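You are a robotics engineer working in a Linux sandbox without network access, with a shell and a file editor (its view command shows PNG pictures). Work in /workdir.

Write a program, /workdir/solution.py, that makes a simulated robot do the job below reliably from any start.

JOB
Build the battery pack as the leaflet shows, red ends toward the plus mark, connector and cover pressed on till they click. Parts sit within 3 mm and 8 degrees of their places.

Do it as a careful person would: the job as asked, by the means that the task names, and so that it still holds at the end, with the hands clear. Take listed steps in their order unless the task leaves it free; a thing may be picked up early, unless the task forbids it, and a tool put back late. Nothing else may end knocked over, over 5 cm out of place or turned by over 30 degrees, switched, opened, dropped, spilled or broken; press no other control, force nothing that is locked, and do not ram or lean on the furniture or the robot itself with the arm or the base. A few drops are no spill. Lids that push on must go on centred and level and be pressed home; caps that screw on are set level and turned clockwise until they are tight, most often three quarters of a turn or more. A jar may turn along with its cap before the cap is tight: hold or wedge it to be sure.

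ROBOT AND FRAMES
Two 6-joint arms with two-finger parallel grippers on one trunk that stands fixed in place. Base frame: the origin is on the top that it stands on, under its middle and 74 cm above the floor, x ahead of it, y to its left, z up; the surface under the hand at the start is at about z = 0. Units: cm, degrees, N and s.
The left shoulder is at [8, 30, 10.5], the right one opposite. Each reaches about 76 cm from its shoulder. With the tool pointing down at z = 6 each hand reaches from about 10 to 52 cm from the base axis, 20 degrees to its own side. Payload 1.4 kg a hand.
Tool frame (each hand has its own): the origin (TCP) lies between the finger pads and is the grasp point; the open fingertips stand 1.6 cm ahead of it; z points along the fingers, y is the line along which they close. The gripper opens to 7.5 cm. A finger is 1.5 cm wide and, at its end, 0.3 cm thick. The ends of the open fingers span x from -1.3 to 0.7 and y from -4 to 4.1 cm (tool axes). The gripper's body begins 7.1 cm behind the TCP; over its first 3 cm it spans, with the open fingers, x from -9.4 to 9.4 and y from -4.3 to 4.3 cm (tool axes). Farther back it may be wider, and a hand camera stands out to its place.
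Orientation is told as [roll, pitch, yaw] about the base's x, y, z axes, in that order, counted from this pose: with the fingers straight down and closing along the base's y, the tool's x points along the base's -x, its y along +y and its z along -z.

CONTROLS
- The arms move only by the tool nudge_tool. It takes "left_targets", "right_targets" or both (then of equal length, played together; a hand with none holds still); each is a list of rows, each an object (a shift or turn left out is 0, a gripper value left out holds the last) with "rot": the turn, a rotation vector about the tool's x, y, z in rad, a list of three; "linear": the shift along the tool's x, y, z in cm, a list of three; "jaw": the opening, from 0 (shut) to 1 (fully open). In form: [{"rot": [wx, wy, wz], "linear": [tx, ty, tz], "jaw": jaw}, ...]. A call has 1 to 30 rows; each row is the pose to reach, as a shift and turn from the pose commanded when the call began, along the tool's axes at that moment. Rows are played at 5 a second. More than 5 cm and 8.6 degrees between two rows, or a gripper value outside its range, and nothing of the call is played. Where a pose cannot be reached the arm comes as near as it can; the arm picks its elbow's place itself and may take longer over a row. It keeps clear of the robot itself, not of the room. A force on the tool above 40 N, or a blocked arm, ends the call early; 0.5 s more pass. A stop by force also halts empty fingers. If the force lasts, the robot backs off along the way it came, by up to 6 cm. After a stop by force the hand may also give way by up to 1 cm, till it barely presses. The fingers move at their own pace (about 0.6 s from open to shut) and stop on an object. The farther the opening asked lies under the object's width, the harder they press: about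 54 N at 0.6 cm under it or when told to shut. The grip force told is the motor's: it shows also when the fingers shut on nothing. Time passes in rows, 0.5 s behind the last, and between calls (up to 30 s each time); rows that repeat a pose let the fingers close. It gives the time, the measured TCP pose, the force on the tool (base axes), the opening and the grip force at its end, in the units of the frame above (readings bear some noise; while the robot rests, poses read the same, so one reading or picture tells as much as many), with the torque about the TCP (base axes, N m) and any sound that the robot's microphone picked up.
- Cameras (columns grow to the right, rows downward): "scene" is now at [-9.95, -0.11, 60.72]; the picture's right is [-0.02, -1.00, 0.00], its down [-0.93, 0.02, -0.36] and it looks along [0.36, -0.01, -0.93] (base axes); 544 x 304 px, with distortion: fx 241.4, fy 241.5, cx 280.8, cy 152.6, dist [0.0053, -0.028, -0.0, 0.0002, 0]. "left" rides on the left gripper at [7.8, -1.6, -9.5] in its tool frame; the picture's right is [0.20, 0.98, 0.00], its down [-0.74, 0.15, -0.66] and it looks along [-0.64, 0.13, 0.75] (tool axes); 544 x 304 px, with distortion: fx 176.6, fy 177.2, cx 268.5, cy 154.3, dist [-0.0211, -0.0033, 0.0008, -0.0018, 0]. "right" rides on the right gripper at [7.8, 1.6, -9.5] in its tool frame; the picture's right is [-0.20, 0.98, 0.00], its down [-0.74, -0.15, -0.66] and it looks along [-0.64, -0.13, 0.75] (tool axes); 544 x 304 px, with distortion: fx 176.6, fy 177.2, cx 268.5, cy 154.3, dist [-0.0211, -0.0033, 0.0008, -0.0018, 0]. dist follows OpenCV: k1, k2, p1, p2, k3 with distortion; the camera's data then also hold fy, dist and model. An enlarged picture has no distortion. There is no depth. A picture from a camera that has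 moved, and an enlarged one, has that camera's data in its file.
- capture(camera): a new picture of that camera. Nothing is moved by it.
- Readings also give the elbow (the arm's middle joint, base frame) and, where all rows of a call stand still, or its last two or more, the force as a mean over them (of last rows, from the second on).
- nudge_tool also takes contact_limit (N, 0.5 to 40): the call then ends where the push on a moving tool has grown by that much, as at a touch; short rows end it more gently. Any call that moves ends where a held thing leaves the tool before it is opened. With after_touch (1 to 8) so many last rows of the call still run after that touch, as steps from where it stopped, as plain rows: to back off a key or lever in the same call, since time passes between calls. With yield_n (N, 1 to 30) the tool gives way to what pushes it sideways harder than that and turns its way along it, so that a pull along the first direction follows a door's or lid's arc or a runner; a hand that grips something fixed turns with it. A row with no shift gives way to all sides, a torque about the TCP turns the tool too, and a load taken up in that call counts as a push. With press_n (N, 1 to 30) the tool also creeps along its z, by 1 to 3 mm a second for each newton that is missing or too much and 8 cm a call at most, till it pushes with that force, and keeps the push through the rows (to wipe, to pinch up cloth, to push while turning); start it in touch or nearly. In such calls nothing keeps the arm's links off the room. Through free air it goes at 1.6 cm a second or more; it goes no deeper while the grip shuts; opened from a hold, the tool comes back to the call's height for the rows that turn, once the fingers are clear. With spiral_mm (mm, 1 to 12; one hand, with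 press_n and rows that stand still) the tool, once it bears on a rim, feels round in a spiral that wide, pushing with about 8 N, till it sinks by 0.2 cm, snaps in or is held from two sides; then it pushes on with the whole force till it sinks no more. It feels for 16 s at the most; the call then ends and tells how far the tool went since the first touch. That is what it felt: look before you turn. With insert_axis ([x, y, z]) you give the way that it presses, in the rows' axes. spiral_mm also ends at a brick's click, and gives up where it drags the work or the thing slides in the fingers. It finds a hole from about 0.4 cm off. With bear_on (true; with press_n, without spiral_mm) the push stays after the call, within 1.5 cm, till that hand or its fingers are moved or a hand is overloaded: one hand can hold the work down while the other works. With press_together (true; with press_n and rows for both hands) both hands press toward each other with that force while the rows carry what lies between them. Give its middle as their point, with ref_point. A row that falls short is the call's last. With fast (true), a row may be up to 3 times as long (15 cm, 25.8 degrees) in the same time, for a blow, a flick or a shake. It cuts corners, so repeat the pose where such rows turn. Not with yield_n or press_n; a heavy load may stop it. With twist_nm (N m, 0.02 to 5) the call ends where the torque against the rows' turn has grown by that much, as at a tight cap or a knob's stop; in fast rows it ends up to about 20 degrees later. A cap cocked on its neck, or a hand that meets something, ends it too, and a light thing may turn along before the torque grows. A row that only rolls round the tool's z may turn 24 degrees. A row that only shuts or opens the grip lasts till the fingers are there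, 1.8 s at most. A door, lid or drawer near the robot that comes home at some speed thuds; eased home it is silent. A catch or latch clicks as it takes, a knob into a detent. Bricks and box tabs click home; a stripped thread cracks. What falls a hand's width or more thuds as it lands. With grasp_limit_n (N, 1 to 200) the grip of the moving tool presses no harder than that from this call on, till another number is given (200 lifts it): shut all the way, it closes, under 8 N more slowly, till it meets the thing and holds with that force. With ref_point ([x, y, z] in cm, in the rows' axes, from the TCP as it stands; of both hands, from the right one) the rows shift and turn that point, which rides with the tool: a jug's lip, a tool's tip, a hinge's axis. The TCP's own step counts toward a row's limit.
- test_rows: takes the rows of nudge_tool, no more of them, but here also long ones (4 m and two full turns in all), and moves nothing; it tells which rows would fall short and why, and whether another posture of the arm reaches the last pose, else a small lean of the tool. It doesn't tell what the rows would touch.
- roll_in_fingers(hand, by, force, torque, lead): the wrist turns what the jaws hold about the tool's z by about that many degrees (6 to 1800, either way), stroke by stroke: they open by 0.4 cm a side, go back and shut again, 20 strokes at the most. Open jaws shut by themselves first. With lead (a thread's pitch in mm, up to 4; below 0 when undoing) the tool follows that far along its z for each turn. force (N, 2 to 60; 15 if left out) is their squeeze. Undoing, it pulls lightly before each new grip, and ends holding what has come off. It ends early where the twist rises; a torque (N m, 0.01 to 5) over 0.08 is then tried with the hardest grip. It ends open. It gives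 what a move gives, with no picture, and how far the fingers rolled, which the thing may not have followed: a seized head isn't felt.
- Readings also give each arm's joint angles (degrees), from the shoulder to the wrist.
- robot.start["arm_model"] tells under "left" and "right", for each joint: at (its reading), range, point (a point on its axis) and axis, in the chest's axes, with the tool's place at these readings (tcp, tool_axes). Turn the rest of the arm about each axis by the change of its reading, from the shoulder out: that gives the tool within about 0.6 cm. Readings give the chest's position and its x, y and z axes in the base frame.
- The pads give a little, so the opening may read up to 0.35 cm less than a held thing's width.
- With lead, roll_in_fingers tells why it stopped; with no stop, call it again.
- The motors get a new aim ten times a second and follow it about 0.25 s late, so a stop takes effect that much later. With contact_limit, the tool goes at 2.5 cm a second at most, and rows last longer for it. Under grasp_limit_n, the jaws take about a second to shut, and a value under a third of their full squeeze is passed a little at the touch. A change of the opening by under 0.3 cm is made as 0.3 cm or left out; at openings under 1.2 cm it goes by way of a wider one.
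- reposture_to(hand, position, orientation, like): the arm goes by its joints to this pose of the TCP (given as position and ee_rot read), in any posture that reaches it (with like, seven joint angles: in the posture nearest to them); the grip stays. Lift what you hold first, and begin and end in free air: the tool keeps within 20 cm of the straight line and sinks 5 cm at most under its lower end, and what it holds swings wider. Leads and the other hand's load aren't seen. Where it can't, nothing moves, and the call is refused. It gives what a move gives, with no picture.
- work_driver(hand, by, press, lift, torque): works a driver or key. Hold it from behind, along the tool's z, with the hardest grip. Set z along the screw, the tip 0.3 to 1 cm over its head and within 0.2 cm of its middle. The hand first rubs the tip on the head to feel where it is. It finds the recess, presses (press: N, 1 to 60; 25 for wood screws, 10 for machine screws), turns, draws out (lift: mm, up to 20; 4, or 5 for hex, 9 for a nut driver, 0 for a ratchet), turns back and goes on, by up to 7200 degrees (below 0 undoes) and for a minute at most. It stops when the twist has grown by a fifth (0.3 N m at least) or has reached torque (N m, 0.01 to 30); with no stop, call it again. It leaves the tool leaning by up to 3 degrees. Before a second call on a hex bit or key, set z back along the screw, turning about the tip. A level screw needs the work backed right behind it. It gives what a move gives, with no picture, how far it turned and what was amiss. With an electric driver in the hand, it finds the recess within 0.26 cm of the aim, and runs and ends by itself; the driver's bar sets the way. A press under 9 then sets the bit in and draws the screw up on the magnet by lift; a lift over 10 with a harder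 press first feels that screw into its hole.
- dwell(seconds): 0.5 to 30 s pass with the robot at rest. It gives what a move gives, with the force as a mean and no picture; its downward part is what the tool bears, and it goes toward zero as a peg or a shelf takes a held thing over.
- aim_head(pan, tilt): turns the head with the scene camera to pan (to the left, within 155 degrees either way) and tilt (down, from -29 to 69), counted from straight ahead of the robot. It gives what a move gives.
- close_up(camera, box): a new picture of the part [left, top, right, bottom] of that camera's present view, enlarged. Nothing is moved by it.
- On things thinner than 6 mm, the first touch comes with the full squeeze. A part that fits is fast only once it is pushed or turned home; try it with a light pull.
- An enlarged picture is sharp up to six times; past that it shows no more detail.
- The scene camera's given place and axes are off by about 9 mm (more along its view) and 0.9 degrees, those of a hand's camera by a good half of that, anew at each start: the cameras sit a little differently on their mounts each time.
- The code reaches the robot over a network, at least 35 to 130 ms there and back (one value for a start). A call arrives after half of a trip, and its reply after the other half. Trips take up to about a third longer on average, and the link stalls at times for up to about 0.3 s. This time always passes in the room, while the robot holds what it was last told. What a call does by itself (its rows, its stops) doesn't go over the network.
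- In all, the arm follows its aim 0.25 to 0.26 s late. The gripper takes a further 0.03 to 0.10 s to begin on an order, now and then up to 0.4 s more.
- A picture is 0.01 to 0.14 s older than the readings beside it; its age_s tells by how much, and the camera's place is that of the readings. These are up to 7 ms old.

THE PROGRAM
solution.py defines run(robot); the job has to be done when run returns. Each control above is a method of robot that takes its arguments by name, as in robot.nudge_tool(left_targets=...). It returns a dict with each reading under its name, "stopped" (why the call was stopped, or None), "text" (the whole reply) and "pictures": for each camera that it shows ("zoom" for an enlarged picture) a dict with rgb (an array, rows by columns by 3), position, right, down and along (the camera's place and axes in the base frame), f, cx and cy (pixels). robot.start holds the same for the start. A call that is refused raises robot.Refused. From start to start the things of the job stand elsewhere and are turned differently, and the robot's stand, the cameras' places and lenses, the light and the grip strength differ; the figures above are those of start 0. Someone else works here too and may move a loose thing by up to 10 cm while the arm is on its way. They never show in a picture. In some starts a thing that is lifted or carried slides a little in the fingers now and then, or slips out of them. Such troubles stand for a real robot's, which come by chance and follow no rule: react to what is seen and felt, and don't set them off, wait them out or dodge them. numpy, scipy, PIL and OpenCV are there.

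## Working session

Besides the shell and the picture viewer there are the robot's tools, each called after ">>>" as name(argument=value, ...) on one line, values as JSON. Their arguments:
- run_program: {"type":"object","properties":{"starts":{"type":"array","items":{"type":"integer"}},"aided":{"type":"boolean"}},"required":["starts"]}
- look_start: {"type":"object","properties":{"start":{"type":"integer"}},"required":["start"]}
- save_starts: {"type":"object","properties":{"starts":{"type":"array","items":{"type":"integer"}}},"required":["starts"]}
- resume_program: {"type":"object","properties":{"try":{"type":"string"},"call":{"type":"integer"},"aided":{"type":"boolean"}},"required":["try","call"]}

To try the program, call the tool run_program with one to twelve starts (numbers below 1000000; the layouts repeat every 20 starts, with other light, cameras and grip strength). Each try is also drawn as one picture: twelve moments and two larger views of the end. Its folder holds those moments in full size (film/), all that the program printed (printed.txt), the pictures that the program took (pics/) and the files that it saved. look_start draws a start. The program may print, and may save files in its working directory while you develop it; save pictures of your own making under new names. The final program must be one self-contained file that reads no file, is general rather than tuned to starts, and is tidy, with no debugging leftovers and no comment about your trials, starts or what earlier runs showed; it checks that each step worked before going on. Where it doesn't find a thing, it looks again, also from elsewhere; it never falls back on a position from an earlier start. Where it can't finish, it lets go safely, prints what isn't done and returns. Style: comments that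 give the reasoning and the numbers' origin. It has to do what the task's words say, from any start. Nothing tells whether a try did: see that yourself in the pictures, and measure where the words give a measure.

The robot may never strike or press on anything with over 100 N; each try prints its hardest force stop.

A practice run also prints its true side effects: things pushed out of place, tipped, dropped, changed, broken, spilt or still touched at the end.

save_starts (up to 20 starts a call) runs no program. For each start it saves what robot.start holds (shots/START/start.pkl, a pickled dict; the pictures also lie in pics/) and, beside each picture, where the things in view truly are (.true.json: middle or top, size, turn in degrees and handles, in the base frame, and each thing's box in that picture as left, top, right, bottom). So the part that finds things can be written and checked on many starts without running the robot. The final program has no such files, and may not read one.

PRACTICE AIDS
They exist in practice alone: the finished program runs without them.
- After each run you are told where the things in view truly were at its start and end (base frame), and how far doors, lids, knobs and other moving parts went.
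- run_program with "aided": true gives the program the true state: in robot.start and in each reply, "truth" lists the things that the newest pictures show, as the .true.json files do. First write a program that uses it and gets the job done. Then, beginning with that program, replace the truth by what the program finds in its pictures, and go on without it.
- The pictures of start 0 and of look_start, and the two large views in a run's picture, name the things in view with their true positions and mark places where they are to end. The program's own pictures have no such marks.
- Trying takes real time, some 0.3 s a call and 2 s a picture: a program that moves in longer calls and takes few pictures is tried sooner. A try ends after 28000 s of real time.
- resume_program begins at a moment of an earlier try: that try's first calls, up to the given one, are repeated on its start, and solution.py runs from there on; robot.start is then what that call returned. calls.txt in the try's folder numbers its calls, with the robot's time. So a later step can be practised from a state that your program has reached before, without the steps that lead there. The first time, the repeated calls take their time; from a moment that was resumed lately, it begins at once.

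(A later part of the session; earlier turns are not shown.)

```bash
cd /workdir && ./mk.sh && wc -l solution.py && ls dev dev/src && cat mk.sh
```

```text
2175 solution.py
dev:
ba0.pkl
ba0.py
ba1.pkl
ba1.py
ba1_pre.pkl
calls.py
col.py
coverbias.py
cs.pkl
dn.sh
drop.py
ds.py
ed.py
ev.py
exp0.py
final_check.py
fing.pkl
fing.py
fing2.pkl
fing2.py
first.py
firsts.pkl
ft.py
hist.py
hooks.py
kin1.py
leftroc.py
lib.py
lv.py
misseat.py
model.py
ov.py
parts0.pkl
parts0.py
parts1.py
parts2.py
parts3.pkl
parts3.py
parts4.py
pr.py
routes.py
sba.py
slides.py
src
src_v1
src_v2
src_v3
src_v4
src_v5
src_v6
src_v7
src_v8
src_v9
st.py
state.py
survey.py
surveys.pkl
t1.py
t2.py
t3.py
t4.py
t5.py
t6.py
t7.py
t8.py
t9.py
tomo.py
tools.py
tr.py
unused.py

dev/src:
00_head.py
10_shapes.py
20_vision.py
25_search.py
30_arm.py
40_job.py
#!/bin/bash
cd /workdir; if [ "$1" = final ]; then cat dev/src/*.py | sed '/^ *note(/d' > solution.py; else cat dev/src/*.py dev/hooks.py $@ > solution.py; fi; python3 -m py_compile solution.py
cd /tmp; OMP_NUM_THREADS=1 python3 - <<'E'
import pickle,runpy
g=runpy.run_path('/workdir/solution.py')
if 'note' in g: g['note']('x'); g['print']('ok') if 'print' in g else 0
import builtins,dis,types
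def names(c):
    for i in dis.get_instructions(c):
        if i.opname=='LOAD_GLOBAL': yield i.argval
    for k in c.co_consts:
        if isinstance(k,types.CodeType): yield from names(k)
bad={n for n in names(compile(open('/workdir/solution.py').read(),'s','exec')) if n not in g and not hasattr(builtins,n)}
if bad: print('UNDEFINED',bad)
E
```

>>> run_program(starts=[7060,8000,8019,8016,8003,8006,8012,8001,8002,8008,8015,8009], aided=true)

```text
start 7060: the program ran to its end; ended at 672 s after 440 calls; force stops 0; side effects: none; picture: runs/065_start7060/film.png
truly, at the start (base frame, cm): battery cell middle [15.9, 22.5, 1.5], turned 90.0 degrees; battery cell middle [15.9, 17.9, 1.5], turned 90.0 degrees; battery cell middle [15.9, 13.3, 1.5], turned 90.0 degrees; battery cell middle [15.9, 8.7, 1.5], turned 90.0 degrees; battery cell middle [15.9, 4.1, 1.5], turned 90.0 degrees; battery cell middle [15.4, -2.8, 1.4], turned 92.0 degrees; blue contact plate middle [15.9, -16.9, 1.4], turned -90.0 degrees; white contact plate middle [15.9, -6.5, 1.4], turned -90.0 degrees; white contact plate middle [15.9, -22.1, 1.4], turned -90.0 degrees; red contact plate middle [15.9, -11.7, 1.4], turned -90.0 degrees; protection board middle [0.6, -16.3, 0.9], turned 78.0 degrees; battery connector middle [36.0, -4.7, 0.8], turned -18.0 degrees; battery cover middle [38.2, 11.1, 0.6], turned -87.0 degrees; lid hinge middle [28.9, 36.0, 1.4], turned 0.0 degrees; lid hinge middle [28.9, 41.0, 1.4], turned 0.0 degrees; flat battery middle [37.4, 46.0, 1.3], turned -90.0 degrees
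truly, at the end (base frame, cm): battery connector middle [28.3, -12.3, 2.0], turned -91.0 degrees; battery cover middle [28.3, 0.0, 2.8], turned -90.0 degrees; processor middle [21.4, 51.8, 1.0], turned 0.0 degrees; radio card middle [21.4, 45.0, 1.0], turned -90.0 degrees; speaker middle [28.9, 52.5, 1.4], turned -90.0 degrees; memory stick middle [14.6, 39.8, 1.0], turned -90.0 degrees; speaker middle [28.9, 47.3, 1.4], turned -90.0 degrees; port board middle [21.4, 38.5, 1.3], turned -90.0 degrees; lid hinge middle [28.9, 41.0, 1.4], turned 0.0 degrees; coin cell middle [21.4, 33.0, 1.0], turned -90.0 degrees; lid hinge middle [28.9, 36.0, 1.4], turned 0.0 degrees; flat battery middle [37.4, 46.0, 1.3], turned -90.0 degrees; leaflet middle [54.3, 74.0, 13.3], turned -90.0 degrees
The pack is built.

start 8000: the program ran to its end; ended at 707 s after 486 calls; force stops 0; side effects: none; picture: runs/065_start8000/film.png
truly, at the start (base frame, cm): battery cell middle [15.9, 22.5, 1.5], turned 90.0 degrees; battery cell middle [15.9, 17.9, 1.5], turned 90.0 degrees; battery cell middle [15.9, 13.3, 1.5], turned 90.0 degrees; battery cell middle [15.9, 8.7, 1.5], turned 90.0 degrees; battery cell middle [15.9, 4.1, 1.5], turned 90.0 degrees; battery cell middle [15.4, -2.8, 1.4], turned 92.0 degrees; blue contact plate middle [15.9, -16.9, 1.4], turned -90.0 degrees; white contact plate middle [15.9, -6.5, 1.4], turned -90.0 degrees; white contact plate middle [15.9, -22.1, 1.4], turned -90.0 degrees; red contact plate middle [15.9, -11.7, 1.4], turned -90.0 degrees; protection board middle [0.6, -16.3, 0.9], turned 78.0 degrees; battery connector middle [36.0, -4.7, 0.8], turned -18.0 degrees; battery cover middle [38.2, 11.1, 0.6], turned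 -87.0 degrees; lid hinge middle [28.9, 36.0, 1.4], turned 0.0 degrees; lid hinge middle [28.9, 41.0, 1.4], turned 0.0 degrees; flat battery middle [37.4, 46.0, 1.3], turned -90.0 degrees
truly, at the end (base frame, cm): battery connector middle [28.3, -12.3, 2.0], turned -90.0 degrees; battery cover middle [28.3, 0.0, 2.8], turned -90.0 degrees; processor middle [21.4, 51.8, 1.0], turned 0.0 degrees; radio card middle [21.4, 45.0, 1.0], turned -90.0 degrees; speaker middle [28.9, 52.5, 1.4], turned -90.0 degrees; memory stick middle [14.6, 39.8, 1.0], turned -90.0 degrees; speaker middle [28.9, 47.3, 1.4], turned -90.0 degrees; port board middle [21.4, 38.5, 1.3], turned -90.0 degrees; lid hinge middle [28.9, 41.0, 1.4], turned 0.0 degrees; coin cell middle [21.4, 33.0, 1.0], turned -90.0 degrees; lid hinge middle [28.9, 36.0, 1.4], turned 0.0 degrees; flat battery middle [37.4, 46.0, 1.3], turned -90.0 degrees; leaflet middle [54.3, 74.0, 13.3], turned -90.0 degrees
The pack is built.

start 8019: the program ran to its end; ended at 835 s after 618 calls; force stops 0; side effects: none; picture: runs/065_start8019/film.png
truly, at the start (base frame, cm): battery cell middle [20.9, 17.5, 1.5], turned 90.0 degrees; battery cell middle [20.9, 12.9, 1.5], turned 90.0 degrees; battery cell middle [20.9, 8.3, 1.5], turned 90.0 degrees; battery cell middle [20.9, 3.7, 1.5], turned 90.0 degrees; battery cell middle [20.9, -0.9, 1.5], turned 90.0 degrees; battery cell middle [20.9, -5.5, 1.5], turned 90.0 degrees; blue contact plate middle [20.9, -21.9, 1.4], turned -90.0 degrees; white contact plate middle [20.9, -11.5, 1.4], turned -90.0 degrees; white contact plate middle [20.9, -27.1, 1.4], turned -90.0 degrees; red contact plate middle [20.9, -16.7, 1.4], turned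 -90.0 degrees; protection board middle [1.8, -13.0, 0.9], turned -32.0 degrees; battery connector middle [38.5, -33.7, 0.8], turned 22.0 degrees; battery cover middle [43.4, 17.9, 0.7], turned -94.0 degrees; lid hinge middle [33.9, 31.0, 1.4], turned 0.0 degrees; lid hinge middle [33.9, 36.0, 1.4], turned 0.0 degrees; flat battery middle [42.4, 41.0, 1.3], turned -90.0 degrees
truly, at the end (base frame, cm): battery connector middle [33.3, -17.3, 2.0], turned 90.0 degrees; battery cover middle [33.3, -5.0, 2.8], turned -90.0 degrees; memory stick middle [19.6, 45.0, 1.0], turned -90.0 degrees; processor middle [26.4, 46.8, 1.0], turned 0.0 degrees; radio card middle [26.4, 40.0, 1.0], turned -90.0 degrees; memory stick middle [19.6, 34.8, 1.0], turned -90.0 degrees; speaker middle [33.9, 47.5, 1.4], turned -90.0 degrees; speaker middle [33.9, 42.3, 1.4], turned -90.0 degrees; port board middle [26.4, 33.5, 1.3], turned -90.0 degrees; lid hinge middle [33.9, 36.0, 1.4], turned 0.0 degrees; coin cell middle [26.4, 28.0, 1.0], turned -90.0 degrees; lid hinge middle [33.9, 31.0, 1.4], turned 0.0 degrees; flat battery middle [42.4, 41.0, 1.3], turned -90.0 degrees
Trouble: the board doesn't go into its seat.
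The pack is built.

start 8016: the program ran to its end; ended at 670 s after 451 calls; force stops 0; side effects: none; picture: runs/065_start8016/film.png
truly, at the start (base frame, cm): battery cell middle [25.9, 22.5, 1.5], turned 90.0 degrees; battery cell middle [25.9, 17.9, 1.5], turned 90.0 degrees; battery cell middle [25.6, 13.3, 1.5], turned 90.0 degrees; battery cell middle [25.9, 8.7, 1.5], turned 90.0 degrees; battery cell middle [25.9, 4.1, 1.5], turned 90.0 degrees; battery cell middle [26.0, -0.5, 1.5], turned 90.0 degrees; blue contact plate middle [25.9, -16.9, 1.4], turned -90.0 degrees; white contact plate middle [25.9, -6.5, 1.4], turned -90.0 degrees; white contact plate middle [25.9, -22.1, 1.4], turned -90.0 degrees; red contact plate middle [25.9, -11.7, 1.4], turned -90.0 degrees; protection board middle [45.2, -14.7, 1.2], turned -115.0 degrees; battery connector middle [34.3, -18.3, 0.8], turned -54.0 degrees; battery cover middle [47.6, 10.7, 0.6], turned -90.0 degrees; lid hinge middle [38.9, 36.0, 1.4], turned 0.0 degrees; coin cell middle [31.4, 33.0, 1.0], turned -90.0 degrees; lid hinge middle [38.9, 41.0, 1.4], turned 0.0 degrees
truly, at the end (base frame, cm): battery connector middle [38.3, -12.3, 2.0], turned -91.0 degrees; battery cover middle [38.3, 0.0, 2.8], turned -90.0 degrees; memory stick middle [24.6, 50.0, 1.0], turned -90.0 degrees; memory stick middle [24.6, 39.8, 1.0], turned -90.0 degrees; processor middle [31.4, 51.8, 1.0], turned 0.0 degrees; radio card middle [31.4, 45.0, 1.0], turned -90.0 degrees; port board middle [31.4, 38.5, 1.3], turned -90.0 degrees; speaker middle [38.9, 52.5, 1.4], turned -90.0 degrees; speaker middle [38.9, 47.3, 1.4], turned -90.0 degrees; coin cell middle [31.4, 33.0, 1.0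], turned -90.0 degrees; lid hinge middle [38.9, 41.0, 1.4], turned 0.0 degrees; lid hinge middle [38.9, 36.0, 1.4], turned 0.0 degrees; flat battery middle [47.4, 46.0, 1.3], turned -90.0 degrees
The pack is built.

start 8003: the program ran to its end; ended at 694 s after 485 calls; force stops 0; side effects: none; picture: runs/065_start8003/film.png
truly, at the start (base frame, cm): battery cell middle [25.9, 22.5, 1.5], turned 90.0 degrees; battery cell middle [25.9, 17.9, 1.5], turned 90.0 degrees; battery cell middle [25.9, 13.3, 1.5], turned 90.0 degrees; battery cell middle [25.9, 8.7, 1.5], turned 90.0 degrees; battery cell middle [25.9, 4.1, 1.5], turned 90.0 degrees; battery cell middle [25.9, -0.5, 1.5], turned 90.0 degrees; blue contact plate middle [25.9, -16.9, 1.4], turned -90.0 degrees; white contact plate middle [25.9, -22.1, 1.4], turned -90.0 degrees; red contact plate middle [25.9, -11.7, 1.4], turned -90.0 degrees; protection board middle [36.6, -27.7, 0.9], turned -44.0 degrees; battery connector middle [35.3, -18.3, 0.8], turned 131.0 degrees; battery cover middle [47.6, 3.3, 0.6], turned -91.0 degrees; lid hinge middle [38.9, 36.0, 1.4], turned 0.0 degrees; coin cell middle [31.4, 33.0, 1.0], turned -90.0 degrees; lid hinge middle [38.9, 41.0, 1.4], turned 0.0 degrees; port board middle [31.4, 38.5, 1.3], turned -90.0 degrees
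truly, at the end (base frame, cm): battery connector middle [38.3, -12.3, 2.0], turned 90.0 degrees; battery cover middle [38.3, 0.0, 2.8], turned -90.0 degrees; memory stick middle [24.6, 50.0, 1.0], turned -90.0 degrees; memory stick middle [24.6, 39.8, 1.0], turned -90.0 degrees; processor middle [31.4, 51.8, 1.0], turned 0.0 degrees; radio card middle [31.4, 45.0, 1.0], turned -90.0 degrees; port board middle [31.4, 38.5, 1.3], turned -90.0 degrees; speaker middle [38.9, 52.5, 1.4], turned -90.0 degrees; speaker middle [38.9, 47.3, 1.4], turned -90.0 degrees; coin cell middle [31.4, 33.0, 1.0], turned -90.0 degrees; lid hinge middle [38.9, 41.0, 1.4], turned 0.0 degrees; lid hinge middle [38.9, 36.0, 1.4], turned 0.0 degrees; flat battery middle [47.4, 46.0, 1.3], turned -90.0 degrees
The pack is built.

start 8006: the program ran to its end; ended at 671 s after 485 calls; force stops 0; side effects: none; picture: runs/065_start8006/film.png
truly, at the start (base frame, cm): battery cell middle [25.9, 27.5, 1.5], turned 90.0 degrees; battery cell middle [25.9, 22.9, 1.5], turned 90.0 degrees; battery cell middle [25.9, 18.3, 1.5], turned 90.0 degrees; battery cell middle [25.9, 13.7, 1.5], turned 90.0 degrees; battery cell middle [25.9, 9.1, 1.5], turned 90.0 degrees; battery cell middle [25.9, 4.5, 1.5], turned 90.0 degrees; blue contact plate middle [25.9, -11.9, 1.4], turned -90.0 degrees; white contact plate middle [25.9, -17.1, 1.4], turned -90.0 degrees; protection board middle [42.8, -21.6, 0.9], turned -32.0 degrees; battery connector middle [32.9, -23.0, 0.8], turned -138.0 degrees; battery cover middle [47.7, 19.5, 0.6], turned -81.0 degrees; lid hinge middle [38.9, 41.0, 1.4], turned 0.0 degrees; coin cell middle [31.4, 38.0, 1.0], turned -90.0 degrees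; port board middle [31.4, 43.5, 1.3], turned -90.0 degrees; lid hinge middle [38.9, 46.0, 1.4], turned 0.0 degrees; memory stick middle [24.6, 44.8, 1.0], turned -90.0 degrees
truly, at the end (base frame, cm): battery connector middle [38.3, -7.3, 2.0], turned -90.0 degrees; battery cover middle [38.3, 5.0, 2.8], turned -90.0 degrees; memory stick middle [24.6, 55.0, 1.0], turned -90.0 degrees; memory stick middle [24.6, 44.8, 1.0], turned -90.0 degrees; radio card middle [31.4, 50.0, 1.0], turned -90.0 degrees; processor middle [31.4, 56.8, 1.0], turned 0.0 degrees; port board middle [31.4, 43.5, 1.3], turned -90.0 degrees; coin cell middle [31.4, 38.0, 1.0], turned -90.0 degrees; speaker middle [38.9, 52.3, 1.4], turned -90.0 degrees; speaker middle [38.9, 57.5, 1.4], turned -90.0 degrees; lid hinge middle [38.9, 46.0, 1.4], turned 0.0 degrees; lid hinge middle [38.9, 41.0, 1.4], turned 0.0 degrees; flat battery middle [47.4, 51.0, 1.3], turned -90.0 degrees
The pack is built.

start 8012: the program ran to its end; ended at 620 s after 453 calls; force stops 0; side effects: none; picture: runs/065_start8012/film.png
truly, at the start (base frame, cm): battery cell middle [20.9, 22.5, 1.5], turned 90.0 degrees; battery cell middle [20.9, 17.9, 1.5], turned 90.0 degrees; battery cell middle [20.9, 13.3, 1.5], turned 90.0 degrees; battery cell middle [20.8, 8.7, 1.5], turned 90.0 degrees; battery cell middle [20.9, 4.1, 1.5], turned 90.0 degrees; battery cell middle [20.9, -0.5, 1.5], turned 90.0 degrees; blue contact plate middle [20.9, -16.9, 1.4], turned -90.0 degrees; white contact plate middle [20.9, -6.5, 1.4], turned -90.0 degrees; white contact plate middle [20.9, -22.1, 1.4], turned -90.0 degrees; red contact plate middle [20.9, -11.7, 1.4], turned -90.0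 degrees; protection board middle [33.4, -23.6, 0.9], turned 29.0 degrees; battery connector middle [8.2, 2.0, 0.8], turned 35.0 degrees; battery cover middle [43.9, 9.0, 0.6], turned -90.0 degrees; lid hinge middle [33.9, 36.0, 1.4], turned 0.0 degrees; lid hinge middle [33.9, 41.0, 1.4], turned 0.0 degrees; coin cell middle [26.4, 33.0, 1.0], turned -90.0 degrees
truly, at the end (base frame, cm): battery connector middle [33.3, -12.3, 2.0], turned -90.0 degrees; battery cover middle [33.3, 0.0, 2.8], turned -90.0 degrees; memory stick middle [19.6, 50.0, 1.0], turned -90.0 degrees; processor middle [26.4, 51.8, 1.0], turned 0.0 degrees; memory stick middle [19.6, 39.8, 1.0], turned -90.0 degrees; radio card middle [26.4, 45.0, 1.0], turned -90.0 degrees; port board middle [26.4, 38.5, 1.3], turned -90.0 degrees; speaker middle [33.9, 52.5, 1.4], turned -90.0 degrees; speaker middle [33.9, 47.3, 1.4], turned -90.0 degrees; lid hinge middle [33.9, 41.0, 1.4], turned 0.0 degrees; coin cell middle [26.4, 33.0, 1.0], turned -90.0 degrees; lid hinge middle [33.9, 36.0, 1.4], turned 0.0 degrees; flat battery middle [42.4, 46.0, 1.3], turned -90.0 degrees
The pack is built.

start 8001: the program ran to its end; ended at 770 s after 534 calls; force stops 0; side effects: none; picture: runs/065_start8001/film.png
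truly, at the start (base frame, cm): battery cell middle [25.9, 22.5, 1.5], turned 90.0 degrees; battery cell middle [25.9, 17.9, 1.5], turned 90.0 degrees; battery cell middle [25.9, 13.3, 1.5], turned 90.0 degrees; battery cell middle [25.9, 8.7, 1.5], turned 90.0 degrees; battery cell middle [25.9, 4.1, 1.5], turned 90.0 degrees; battery cell middle [25.9, -0.5, 1.5], turned 90.0 degrees; blue contact plate middle [25.9, -16.9, 1.4], turned -90.0 degrees; white contact plate middle [25.9, -6.5, 1.4], turned -90.0 degrees; white contact plate middle [25.9, -22.1, 1.4], turned -90.0 degrees; red contact plate middle [25.9, -11.7, 1.4], turned -90.0 degrees; protection board middle [43.1, -19.0, 0.9], turned -109.0 degrees; battery connector middle [43.5, 13.5, 0.8], turned -179.0 degrees; battery cover middle [50.0, 9.8, 0.6], turned -92.0 degrees; lid hinge middle [38.9, 36.0, 1.4], turned 0.0 degrees; coin cell middle [31.4, 33.0, 1.0], turned -90.0 degrees; lid hinge middle [38.9, 41.0, 1.4], turned 0.0 degrees
truly, at the end (base frame, cm): battery connector middle [38.3, -12.3, 2.0], turned 89.0 degrees; battery cover middle [38.3, 0.0, 2.8], turned -90.0 degrees; memory stick middle [24.6, 50.0, 1.0], turned -90.0 degrees; memory stick middle [24.6, 39.8, 1.0], turned -90.0 degrees; processor middle [31.4, 51.8, 1.0], turned 0.0 degrees; radio card middle [31.4, 45.0, 1.0], turned -90.0 degrees; port board middle [31.4, 38.5, 1.3], turned -90.0 degrees; speaker middle [38.9, 52.5, 1.4], turned -90.0 degrees; speaker middle [38.9, 47.3, 1.4], turned -90.0 degrees; coin cell middle [31.4, 33.0, 1.0], turned -90.0 degrees; lid hinge middle [38.9, 41.0, 1.4], turned 0.0 degrees; lid hinge middle [38.9, 36.0, 1.4], turned 0.0 degrees; flat battery middle [47.4, 46.0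, 1.3], turned -90.0 degrees
The pack is built.

start 8002: the program ran to its end; ended at 792 s after 535 calls; force stops 0; side effects: none; picture: runs/065_start8002/film.png
truly, at the start (base frame, cm): battery cell middle [25.9, 27.5, 1.5], turned 90.0 degrees; battery cell middle [25.9, 22.9, 1.5], turned 90.0 degrees; battery cell middle [25.9, 18.3, 1.5], turned 90.0 degrees; battery cell middle [25.9, 13.7, 1.5], turned 90.0 degrees; battery cell middle [25.9, 9.1, 1.5], turned 90.0 degrees; battery cell middle [26.2, 2.2, 1.4], turned 90.0 degrees; blue contact plate middle [25.9, -11.9, 1.4], turned -90.0 degrees; white contact plate middle [25.9, -17.1, 1.4], turned -90.0 degrees; protection board middle [37.7, -15.1, 0.9], turned 0.0 degrees; battery connector middle [51.6, -5.5, 0.8], turned -139.0 degrees; battery cover middle [48.5, 14.1, 0.6], turned -82.0 degrees; lid hinge middle [38.9, 41.0, 1.4], turned 0.0 degrees; coin cell middle [31.4, 38.0, 1.0], turned -90.0 degrees; port board middle [31.4, 43.5, 1.3], turned -90.0 degrees; lid hinge middle [38.9, 46.0, 1.4], turned 0.0 degrees; radio card middle [31.4, 50.0, 1.0], turned -90.0 degrees
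truly, at the end (base frame, cm): battery connector middle [38.3, -7.3, 2.0], turned 90.0 degrees; battery cover middle [38.3, 5.0, 2.8], turned -90.0 degrees; memory stick middle [24.6, 55.0, 1.0], turned -90.0 degrees; memory stick middle [24.6, 44.8, 1.0], turned -90.0 degrees; radio card middle [31.4, 50.0, 1.0], turned -90.0 degrees; processor middle [31.4, 56.8, 1.0], turned 0.0 degrees; port board middle [31.4, 43.5, 1.3], turned -90.0 degrees; coin cell middle [31.4, 38.0, 1.0], turned -90.0 degrees; speaker middle [38.9, 52.3, 1.4], turned -90.0 degrees; lid hinge middle [38.9, 46.0, 1.4], turned 0.0 degrees; speaker middle [38.9, 57.5, 1.4], turned -90.0 degrees; lid hinge middle [38.9, 41.0, 1.4], turned 0.0 degrees; flat battery middle [47.4, 51.0, 1.3], turned -90.0 degrees
The pack is built.

start 8008: the program ran to its end; ended at 664 s after 480 calls; force stops 0; side effects: none; picture: runs/065_start8008/film.png
truly, at the start (base frame, cm): battery cell middle [25.9, 12.5, 1.5], turned 90.0 degrees; battery cell middle [25.9, 7.9, 1.5], turned 90.0 degrees; battery cell middle [25.9, 3.3, 1.5], turned 90.0 degrees; battery cell middle [25.9, -1.3, 1.5], turned 90.0 degrees; battery cell middle [25.9, -5.9, 1.5], turned 90.0 degrees; battery cell middle [25.9, -10.5, 1.5], turned 90.0 degrees; blue contact plate middle [25.9, -26.9, 1.4], turned -90.0 degrees; white contact plate middle [25.9, -16.5, 1.4], turned -90.0 degrees; white contact plate middle [25.9, -32.1, 1.4], turned -90.0 degrees; red contact plate middle [25.9, -21.7, 1.4], turned -90.0 degrees; protection board middle [31.6, -39.7, 0.9], turned 166.0 degrees; battery connector middle [51.6, -22.3, 0.8], turned -7.0 degrees; battery cover middle [48.0, -5.2, 0.6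], turned 82.0 degrees; lid hinge middle [38.9, 31.0, 1.4], turned 0.0 degrees; lid hinge middle [38.9, 26.0, 1.4], turned 0.0 degrees; speaker middle [38.9, 37.3, 1.4], turned -90.0 degrees
truly, at the end (base frame, cm): battery connector middle [38.3, -22.3, 2.0], turned 90.0 degrees; battery cover middle [38.3, -10.0, 2.8], turned -90.0 degrees; memory stick middle [24.6, 40.0, 1.0], turned -90.0 degrees; processor middle [31.4, 41.8, 1.0], turned 0.0 degrees; radio card middle [31.4, 35.0, 1.0], turned -90.0 degrees; memory stick middle [24.6, 29.8, 1.0], turned -90.0 degrees; speaker middle [38.9, 42.5, 1.4], turned -90.0 degrees; speaker middle [38.9, 37.3, 1.4], turned -90.0 degrees; port board middle [31.4, 28.5, 1.3], turned -90.0 degrees; lid hinge middle [38.9, 31.0, 1.4], turned 0.0 degrees; coin cell middle [31.4, 23.0, 1.0], turned -90.0 degrees; lid hinge middle [38.9, 26.0, 1.4], turned 0.0 degrees; flat battery middle [47.4, 36.0, 1.3], turned -90.0 degrees
The pack is built.

start 8015: the program ran to its end; ended at 708 s after 523 calls; force stops 0; side effects: none; picture: runs/065_start8015/film.png
truly, at the start (base frame, cm): battery cell middle [25.9, 22.5, 1.5], turned 90.0 degrees; battery cell middle [25.9, 17.9, 1.5], turned 90.0 degrees; battery cell middle [25.9, 13.3, 1.5], turned 90.0 degrees; battery cell middle [25.9, 8.7, 1.5], turned 90.0 degrees; battery cell middle [25.9, 4.1, 1.5], turned 90.0 degrees; battery cell middle [25.9, -0.5, 1.5], turned 90.0 degrees; blue contact plate middle [25.9, -16.9, 1.4], turned -90.0 degrees; white contact plate middle [25.9, -6.5, 1.4], turned -90.0 degrees; white contact plate middle [25.9, -22.1, 1.4], turned -90.0 degrees; red contact plate middle [25.9, -11.7, 1.4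], turned -90.0 degrees; protection board middle [39.0, -22.3, 0.9], turned -16.0 degrees; battery connector middle [51.3, -27.4, 0.8], turned -12.0 degrees; battery cover middle [48.5, 10.5, 0.6], turned -96.0 degrees; lid hinge middle [38.9, 36.0, 1.4], turned 0.0 degrees; coin cell middle [31.4, 33.0, 1.0], turned -90.0 degrees; lid hinge middle [38.9, 41.0, 1.4], turned 0.0 degrees
truly, at the end (base frame, cm): battery connector middle [38.3, -12.3, 2.0], turned 90.0 degrees; battery cover middle [38.3, 0.0, 2.8], turned -90.0 degrees; memory stick middle [24.6, 50.0, 1.0], turned -90.0 degrees; memory stick middle [24.6, 39.8, 1.0], turned -90.0 degrees; processor middle [31.4, 51.8, 1.0], turned 0.0 degrees; radio card middle [31.4, 45.0, 1.0], turned -90.0 degrees; port board middle [31.4, 38.5, 1.3], turned -90.0 degrees; speaker middle [38.9, 52.5, 1.4], turned -90.0 degrees; speaker middle [38.9, 47.3, 1.4], turned -90.0 degrees; coin cell middle [31.4, 33.0, 1.0], turned -90.0 degrees; lid hinge middle [38.9, 41.0, 1.4], turned 0.0 degrees; lid hinge middle [38.9, 36.0, 1.4], turned 0.0 degrees; flat battery middle [47.4, 46.0, 1.3], turned -90.0 degrees
The pack is built.

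start 8009: the program ran to its end; ended at 694 s after 484 calls; force stops 0; side effects: none; picture: runs/065_start8009/film.png
truly, at the start (base frame, cm): battery cell middle [25.9, 22.5, 1.5], turned 90.0 degrees; battery cell middle [25.9, 17.9, 1.5], turned 90.0 degrees; battery cell middle [25.9, 13.3, 1.5], turned 90.0 degrees; battery cell middle [25.9, 8.7, 1.5], turned 90.0 degrees; battery cell middle [25.9, 4.1, 1.5], turned 90.0 degrees; battery cell middle [26.1, -2.3, 1.4], turned 95.0 degrees; blue contact plate middle [25.9, -16.9, 1.4], turned -90.0 degrees; white contact plate middle [25.9, -22.1, 1.4], turned -90.0 degrees; protection board middle [31.4, -34.9, 0.9], turned -164.0 degrees; battery connector middle [22.3, -29.6, 0.8], turned 121.0 degrees; battery cover middle [48.5, 12.8, 0.6], turned -85.0 degrees; lid hinge middle [38.9, 36.0, 1.4], turned 0.0 degrees; coin cell middle [31.4, 33.0, 1.0], turned -90.0 degrees; lid hinge middle [38.9, 41.0, 1.4], turned 0.0 degrees; port board middle [31.4, 38.5, 1.3], turned -90.0 degrees; speaker middle [38.9, 47.3, 1.4], turned -90.0 degrees
truly, at the end (base frame, cm): battery connector middle [38.3, -12.3, 2.0], turned 89.0 degrees; battery cover middle [38.3, 0.0, 2.8], turned -90.0 degrees; memory stick middle [24.6, 50.0, 1.0], turned -90.0 degrees; memory stick middle [24.6, 39.8, 1.0], turned -90.0 degrees; processor middle [31.4, 51.8, 1.0], turned 0.0 degrees; radio card middle [31.4, 45.0, 1.0], turned -90.0 degrees; port board middle [31.4, 38.5, 1.3], turned -90.0 degrees; speaker middle [38.9, 52.5, 1.4], turned -90.0 degrees; speaker middle [38.9, 47.3, 1.4], turned -90.0 degrees; coin cell middle [31.4, 33.0, 1.0], turned -90.0 degrees; lid hinge middle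 [38.9, 41.0, 1.4], turned 0.0 degrees; lid hinge middle [38.9, 36.0, 1.4], turned 0.0 degrees; flat battery middle [47.4, 46.0, 1.3], turned -90.0 degrees
The pack is built.
```

```bash
cd /workdir && python3 dev/final_check.py 065 2>&1 | tail -20; grep -B8 -A6 TROUBLE runs/065_start8019/notes.txt | cut -c1-220 | head -60
```

```text
/workdir/runs/065_start8002 old white contact 118
/workdir/runs/065_start8006 old white contact 81
board 12 [-0.07 -0.1   0.    0.    0.  ] [0.03 0.1  0.   0.   0.  ]
plate 48 [-0.14 -0.05  0.   -1.    0.  ] [0.07 0.05 0.   1.   0.  ]
cell 72 [-0.13 -0.1   0.    0.    0.  ] [0.07 0.1  0.   0.   0.  ]
conn 12 [ 0.    0.05  0.   -1.    0.  ] [0.   0.05 0.   0.   0.  ]
cover 12 [  2.8 -90.    0.    0.    0. ] [  2.8 -90.    0.    0.    0. ]
[48]
[177] left [ 0.08 -0.34  1.18 -0.08 -0.75  0.27] -0.14 -0.16
[179]    fit190 fitted jig q0.84 n910 [-0.03  0.02 -0.01 -0.02  0.01  0.14  0.01]
[179]    load q0.37 [ 0.   -0.    0.    0.    0.    0.01] 
[179]    miss [0.23 0.5  0.07]
[182]    fit194 fitted jig q0.84 n929 [-0.09  0.14 -0.05  0.    0.02  0.23  0.01]
[182]    load q0.36 [ 0. -0.  0.  0.  0.  0.] 
[182]    miss [0.22 0.13 0.21]
[187] left [-0.02  0.14  0.61  0.31 -1.23  0.  ] 0.14 0.16
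[188] TROUBLE the board doesn't go into its seat
[190] set_down right t=337
[195]    gap 2.65 -> 2.69 0.1
[208]    identify cover [(0.84, 10.4, 22.8), (0.07, 16.9, 17.9)]
[208]    identify cell [(0.46, -12.3, -0.4), (0.41, -12.2, 13.4), (0.56, -12.2, 17.9), (0.35, -12.3, 8.8), (0.45, -12.3, 22.4), (0.27, -12.3, 4.2), (0.15, -13.4, 15.7)]
[208]    identify board [(0.33, -1.5, -34.4)]
[208]    identify connector [(0.53, 5.3, -28.9)]
```

```bash
cd /workdir && cat dev/src/00_head.py dev/src/10_shapes.py
```

```text
"""Builds the battery pack: board, four contact plates, six cells, connector, cover.

The seats leave about half a millimetre of play and the arms are read some millimetres
wrong, so nothing is placed by the readings alone. Shape models of the jig and the parts
are fitted to the edges in enlarged pictures; the hand camera then tells where the held
part stands over its seat, and the arm is corrected until both agree.

All poses are 4 x 4 matrices in the jig's frame: origin on the table under the middle of
the case, z up, y along the case toward the minus mark. Units: cm, degrees, N.
"""
import contextlib
import functools
import itertools
import re

import cv2
import numpy as np
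from scipy.optimize import linear_sum_assignment
from scipy.spatial import ConvexHull
from scipy.spatial.distance import cdist
from scipy.spatial.transform import Rotation

X, Y, Z = np.eye(3)
HERE = np.eye(4)
inv = np.linalg.inv
norm = np.linalg.norm


class Trouble(Exception):
    """A step didn't come out as it should; it may have left a part lying anyhow."""

    def __init__(self, message, stray=None):
        super().__init__(message)
        self.stray = stray


# ---------------------------------------------------------------------------- geometry

def frame(at=(0, 0, 0), axes=np.eye(3)):
    """The pose (or stack of poses) with this origin and these axes as columns."""
    pose = np.tile(np.eye(4), np.broadcast_shapes(np.shape(at)[:-1], np.shape(axes)[:-2]) + (1, 1))
    pose[..., :3, :3], pose[..., :3, 3] = axes, at
    return pose


def turn(vector):
    """The pose that turns by this rotation vector."""
    return frame(axes=Rotation.from_rotvec(np.radians(vector)).as_matrix())


def carry(pose, points):
    """Points of a pose's frame, told in the frame around it."""
    if pose.ndim == 3:
        return points @ pose[:, :3, :3].transpose(0, 2, 1) + pose[:, None, :3, 3]
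    return points @ pose[:3, :3].T + pose[:3, 3]


def shifted(pose, by):
    """The pose moved by a vector of the frame around it."""
    return frame(by) @ pose


def displaced(step, pivot):
    """The motion that shifts by step[:3] and turns by step[3:], in and about a pivot pose."""
    return pivot @ frame(step[:3]) @ turn(step[3:]) @ inv(pivot)


def between(a, b):
    """Shift and turn, in the outer frame's axes, that bring pose a to pose b."""
    turning = Rotation.from_matrix((b @ inv(a))[..., :3, :3]).as_rotvec(degrees=True)
    return np.concatenate([b[..., :3, 3] - a[..., :3, 3], turning], -1)


def moved(pose, step):
    """The pose shifted and turned (about its own origin) in the outer frame's axes."""
    step = np.asarray(step, float)
    return frame(pose[..., :3, 3] + step[..., :3], (turn(step[..., 3:]) @ pose)[..., :3, :3])


def unit(v):
    return v / np.maximum(norm(v, axis=-1, keepdims=True), 1e-9)


def angle(a, b):
    return np.degrees(np.arccos(np.clip(unit(a) @ unit(b), -1, 1)))


# ------------------------------------------------------------------------------ shapes

# Colours of upward faces as the cameras show them, with the table counted as 1, 1, 1.
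TABLE, WHITE, PAPER, STEEL = (1, 1, 1), (1.15, 1.2, 1.3), (1.15, 1.2, 1.28), (1, 1, 1.05)
BLACK, DARK, PINK = (.33, .34, .38), (.2, .2, .22), (1.08, .84, 1.01)
JIG_BLUE, BLUE, RED = (.2, .6, 1), (.35, .5, 1.04), (1.02, .32, .31)
TEAL, GREEN, YELLOW, OCHRE = (.32, .85, .85), (.33, .58, .44), (1.15, .88, .25), (.6, .45, .13)


class Solid:
    """A convex piece of one colour, its edges rounded by radius.

    A print lies flat on another piece and hides nothing; a plain piece shows its outline only.
    """

    def __init__(self, corners, colour, radius=0., is_print=False, plain=False):
        corners = np.array(corners, float)
        self.corners, self.colour = corners, np.array(colour, float)
        self.radius, self.is_print, self.plain = radius, is_print, plain or is_print
        hull = ConvexHull(corners)
        _, first, face = np.unique(np.round(hull.equations, 4) + 0., axis=0,
                                   return_index=True, return_inverse=True)
        self.planes, face = hull.equations[first], face.ravel()
        self.triangles, self.normals = corners[hull.simplices], hull.equations[:, :3]
        self.edges = []         # both ends and the normals of both faces
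        for i, (triangle, neighbours) in enumerate(zip(hull.simplices, hull.neighbors)):
            for k, j in enumerate(neighbours):
                if face[i] < face[j]:
                    self.edges.append([*corners[np.delete(triangle, k)],
                                       self.planes[face[i], :3], self.planes[face[j], :3]])


def box(x, y, z, colour, **options):
    return Solid(list(itertools.product(x, y, z)), colour, **options)


def centred(size, colour, **options):
    return box(*[(-s / 2, s / 2) for s in size], colour, **options)


def prism(axis, span, middle, radius, colour, sides=24, **options):
    """A cylinder along one axis; middle holds its other two coordinates."""
    ring = [(middle[0] + radius * np.cos(a), middle[1] + radius * np.sin(a))
            for a in np.linspace(0, 2 * np.pi, sides, endpoint=False)]
    return Solid([np.insert(p, axis, s) for p in ring for s in span], colour, **options)


def rod(a, b, radius):
    """A rough cylinder between two points."""
    along = unit(np.subtract(b, a))
    across = unit(np.cross(along, (.6, .7, .4)))
    ring = radius * Rotation.from_rotvec(np.arange(8)[:, None] * np.pi / 4 * along).apply(across)
    return Solid(np.vstack([a + ring, b + ring]), BLACK)


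class Shape:
    """A rigid thing made of solids."""

    def __init__(self, solids):
        self.solids, self.bulk = solids, [s for s in solids if not s.is_print]
        corners = np.vstack([s.corners for s in self.bulk])
        self.low, self.high = corners.min(0), corners.max(0)
        self.size = self.high - self.low
        self.box = np.array(list(itertools.product(*zip(self.low, self.high))))
        most = max(len(s.planes) for s in self.bulk)
        self.planes = np.array([np.resize(s.planes, (most, 4)) for s in self.bulk], np.float32)
        self.colours = np.array([s.colour for s in self.bulk])
        ordered = self.bulk + [s for s in solids if s.is_print]
        self.edges = np.array([e for s in ordered for e in s.edges])
        self.owner = np.array([i for i, s in enumerate(ordered) for _ in s.edges])
        self.edge_colour = np.array([s.colour for s in ordered])[self.owner]
        self.edge_radius = np.array([s.radius for s in ordered])[self.owner]
        self.edge_plain = np.array([s.plain for s in ordered])[self.owner]
        self.edge_print = self.owner >= len(self.bulk)

    def posed(self, pose):
        return Shape([Solid(carry(pose, s.corners), s.colour, s.radius, s.is_print, s.plain)
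                      for s in self.solids])

    def skin(self):
        """Points spread evenly over the outside: places, normals, colours, area of each."""
        triangles = np.vstack([s.triangles for s in self.solids])
        normals = np.vstack([s.normals for s in self.solids])
        colours = np.array([s.colour for s in self.solids for _ in s.triangles])
        sides = triangles[:, 1:] - triangles[:, :1]
        areas = np.cumsum(norm(np.cross(sides[:, 0], sides[:, 1]), axis=1)) / 2
        count = 900
        face = np.searchsorted(areas, (np.arange(count) + .5) / count * areas[-1])
        share = np.arange(count)[:, None] * (.7549, .5698) % 1         # an even sequence
        share = np.where(share.sum(1, keepdims=True) > 1, 1 - share, share)
        points = triangles[face, 0] + np.einsum("nk,nki->ni", share, sides[face])
        lifted = np.c_[points + .002 * normals[face], np.ones(count)]
        bare = np.all([(lifted @ s.planes.T).max(1) > 0 for s in self.solids], 0)
        return points[bare], normals[face][bare], colours[face][bare], areas[-1] / count

    def clearance(self, pose, points, far=3.):
        """How far points lie outside the shape; from `far` on, outside its box."""
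        local = carry(inv(pose), points)
        room = np.maximum(self.low - local, local - self.high).max(-1)
        near = room < far
        inside = local[near].astype(np.float32)
        room[near] = np.min([(inside @ s[:, :3].T + s[:, 3]).max(1) for s in self.planes], 0)
        return room

    def cast(self, pose, eye, rays, skip=None):
        """Distance, colour and normal where rays meet the shape; skip names a solid for each ray."""
        depth, (colour, normal) = np.full(len(rays), np.inf), np.zeros((2, len(rays), 3))
        eye, rays = carry(inv(pose), eye), rays @ pose[:3, :3] + 1e-9
        ends = (np.array([self.low, self.high])[:, None] - eye) / rays
        near = np.flatnonzero(np.maximum(ends.min(0).max(1), 0) <= ends.max(0).min(1))
        if not len(near):
            return depth, colour, normal
        solids, faces, _ = self.planes.shape
        flat = self.planes.transpose(1, 0, 2).reshape(-1, 4)
        slope = (flat[:, :3] @ rays[near].T.astype(np.float32)).reshape(faces, solids, -1)
        slope[slope == 0] = 1e-9
        meet = -(flat @ np.append(eye, 1).astype(np.float32)).reshape(faces, solids, 1) / slope
        entries = np.where(slope < 0, meet, -np.inf)
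        enter, leave = entries.max(0), np.where(slope > 0, meet, np.inf).min(0)
        enter[(enter > leave) | (enter < 0)] = np.inf
        index = np.arange(len(near))
        if skip is not None:
            own = skip[near] < solids
            enter[skip[near][own], index[own]] = np.inf
        solid = enter.argmin(0)
        normal[near] = self.planes[solid, entries[:, solid, index].argmax(0), :3] @ pose[:3, :3].T
        depth[near], colour[near] = enter[solid, index], self.colours[solid]
        return depth, colour, normal


def lit(colour, normal, rays=None, ground=None):
    """The light comes from above: upright faces show about half as bright. Seen at a
    grazing angle a face mirrors the shaded ground behind it (Schlick's rule)."""
    colour = colour * (.5 + .5 * np.clip(normal[:, 2:], -.3, 1))
    if ground is None:
        return colour
    mirrored = (1 - np.abs(np.sum(normal * rays, 1, keepdims=True))) ** 5
    return colour + mirrored * (.8 * ground - colour)


# The jig and the case, measured from enlarged pictures taken all round them.
JIG_TOP, FLOOR, RIM = 1.02, 1.2, 2.1
RIB_X, CHANNEL_PITCH, PLATE_PITCH = -.372, 2.2, 7.1
BOARD_X, SOCKET_Y, SOCKET_RIM = 2.4, -12.35, 1.7


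def rib(x, y, top=RIM, lead=(1, 1, 1, 1)):
    """A wall of the case, with a lead-in of 0.09 x 0.14 on its -x, +x, -y, +y sides."""
    x, y, cut = sorted(x), sorted(y), .09 * np.array(lead)
    crest = (x[0] + cut[0], x[1] - cut[1]), (y[0] + cut[2], y[1] - cut[3]), (top,)
    return Solid([*itertools.product(x, y, (FLOOR, top - .14)), *itertools.product(*crest)], BLACK)


def jig_shape():
    ink = (JIG_TOP, JIG_TOP + .003)
    solids = [box((-5.08, 4.35), (-14.49, 14.49), (0, JIG_TOP), JIG_BLUE, radius=.25, plain=True),
              box((-4.77, -3.37), (-11.453, -9.853), ink, RED, is_print=True),
              box((-3.946, -3.546), (10.257, 11.091), ink, WHITE, is_print=True),
              box((-2.95, 2.95), (-13.25, 11.2), (JIG_TOP, FLOOR), BLACK),
              box((1.975, 2.105), (-10.9, 10.9), (FLOOR, 1.88), BLACK)]
    solids += [prism(2, ink, (x, y), .304, STEEL, sides=16, is_print=True)
               for x in (-4.518, 3.785) for y in (-13.92, 13.92)]
    for x in RIB_X + CHANNEL_PITCH * np.arange(-1, 2):
        for y in PLATE_PITCH * np.arange(-1, 2):
            solids.append(rib((x - .154, x + .154), (y - 3.312, y + 3.312)))
    for s in (-1, 1):
        inward = (s > 0, s < 0)
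        solids += [rib((2.7 * s, 2.95 * s), (-11.2, 11.2), lead=inward + (0, 0)),
                   rib((-2.7, 2.7), (10.9 * s, 11.2 * s), lead=(0, 0) + inward),
                   rib((2.105, 2.7), (6.06 * s, 6.675 * s), lead=(0, 0) + inward)]
        for t in (-1, 1):
            solids += [rib((1.2 * s, 1.8 * s), SOCKET_Y + t * np.array([.636, .848]),
                           SOCKET_RIM, (0, 0, t > 0, t < 0)),
                       rib((1.835 * s, 2.047 * s), SOCKET_Y + t * np.array([.3, .6]),
                           SOCKET_RIM, inward + (0, 0))]
    return Shape(solids)


# Every part has its origin in its middle, x along its length and z up as it is built in;
# the fingers close along its y. The red end of a cell and of the cover is at +x.

def board_shape():
    chips = [box((x - w / 2, x + w / 2), (-.225, .225), (-h / 2, h / 2), DARK, radius=.02)
             for x, w, h in ((0, 1.2, 1), (2.4, .7, .6), (-2.4, .7, .6), (4.5, .9, .5), (-4.5, .9, .5))]
    return Shape([centred((12, .2, 1.8), GREEN, radius=.03), *chips])


def plate_shape(colour):
    return Shape([centred((4.5, .34, 1.8), colour, radius=.04),
                  centred((3.4, .39, .7), STEEL, plain=True)])


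def cell_shape():
    return Shape([prism(0, (-3.2, 2.1), (0, 0), .91, TEAL),
                  prism(0, (2.1, 3.145), (0, 0), .91, RED),
                  prism(0, (3.145, 3.25), (0, 0), .38, STEEL, plain=True),
                  prism(0, (-3.22, -3.2), (0, 0), .65, STEEL, plain=True)])


def connector_shape():
    slots = [box((x - .046, x + .046), (-.44, .44), (.8, .805), OCHRE, is_print=True)
             for x in .45 * np.arange(-3, 4)]
    return Shape([centred((3.6, 1.2, 1.6), YELLOW, radius=.1, plain=True), *slots])


def cover_shape():
    return Shape([centred((22.4, 5.89, 1.2), BLACK, radius=.04, plain=True),
                  box((-8, 4.03), (-2.005, 2.005), (.6, .605), PAPER, is_print=True),
                  box((8.02, 10.03), (-2.51, 2.51), (.6, .605), RED, is_print=True)])


JIG = jig_shape()
CASE = Shape([solid for solid in JIG.solids if tuple(solid.colour) == BLACK])
BED = Shape([solid for solid in JIG.solids if solid not in CASE.solids])
TABLE_TOP = Shape([box((-200, 200), (-200, 200), (-1, 0), TABLE)]), HERE


# The hand in its tool frame, measured from its own camera's pictures at several openings.
TIP, TIP_X = 1.6, (-.85, .25)
TIP_MIDDLE = np.array([np.mean(TIP_X), 0, TIP])


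def finger_section(side, gap, height, inner, outer):
    """Corners of a finger at a height over its tip; the far edge leans back by 41 degrees."""
    return [(x, side * (gap / 2 + y + .03 * height), TIP - height)
            for x in (TIP_X[0] - .87 * height, TIP_X[1] + .01 * height) for y in (inner, outer)]


@functools.lru_cache(64)
def fingers_shape(gap):
    solids = []
    for side in (-1, 1):
        for start, end, radius in (((.08, 0, .15), (6.6, 0, .15), 0),               # pad
                                   ((0, .1, .31), (6.6, .1, 1.23), .07),            # blade
                                   ((2.76, .12, .7), (6.6, .12, 2.15), .07)):       # root
            solids.append(Solid(finger_section(side, gap, *start) + finger_section(side, gap, *end),
                                BLACK, radius=radius, plain=True))
    return Shape(solids)


def hand_points(gap):
    """Points on the fingers' outside, and on the gripper's body, camera and wrist."""
    fingers = [np.linspace(*finger_section(side, gap, height, 0, thick)[1::2], 5)
               for side in (-1, 1) for height, thick in ((0, .31), (.6, .41), (1.2, .52), (2, .65),
                                                         (2.76, .78), (4.5, 1.4), (6.6, 2.15))]
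    ring = turn(np.arange(0, 360, 30)[:, None] * Z)[:, :3, 0]
    body = [ring * radius + (-4.4, 0, z) for radius, z in ((5, -7.1), (5.5, -12), (7, -17), (5, -24))]
    body.append(list(itertools.product((-9.4, .6, 6.5, 9.4), (-3.5, 0, 3.5), (-7.6, -11))))
    return np.vstack(fingers), np.vstack(body)


# The head's mast and the arms' feet, in the base frame. The robot keeps its hands off the
# feet's flat plates, too, as if they were as high as the first joint.
POSTS = Shape([prism(2, (0, 1.5), (0, 0), 5.7, BLACK, 12), rod((0, 0, 0), (-4, 0, 30), 3.6),
               *[rod((6, y, 0), (6, y, 14), 5.5) for y in (-30, 30)]])
ROBOT = Shape([*POSTS.solids,
               *[box((2.3, 9.7), (y - 10.2, y + 10.2), (0, 6.4), BLACK) for y in (-30, 30)]])
```

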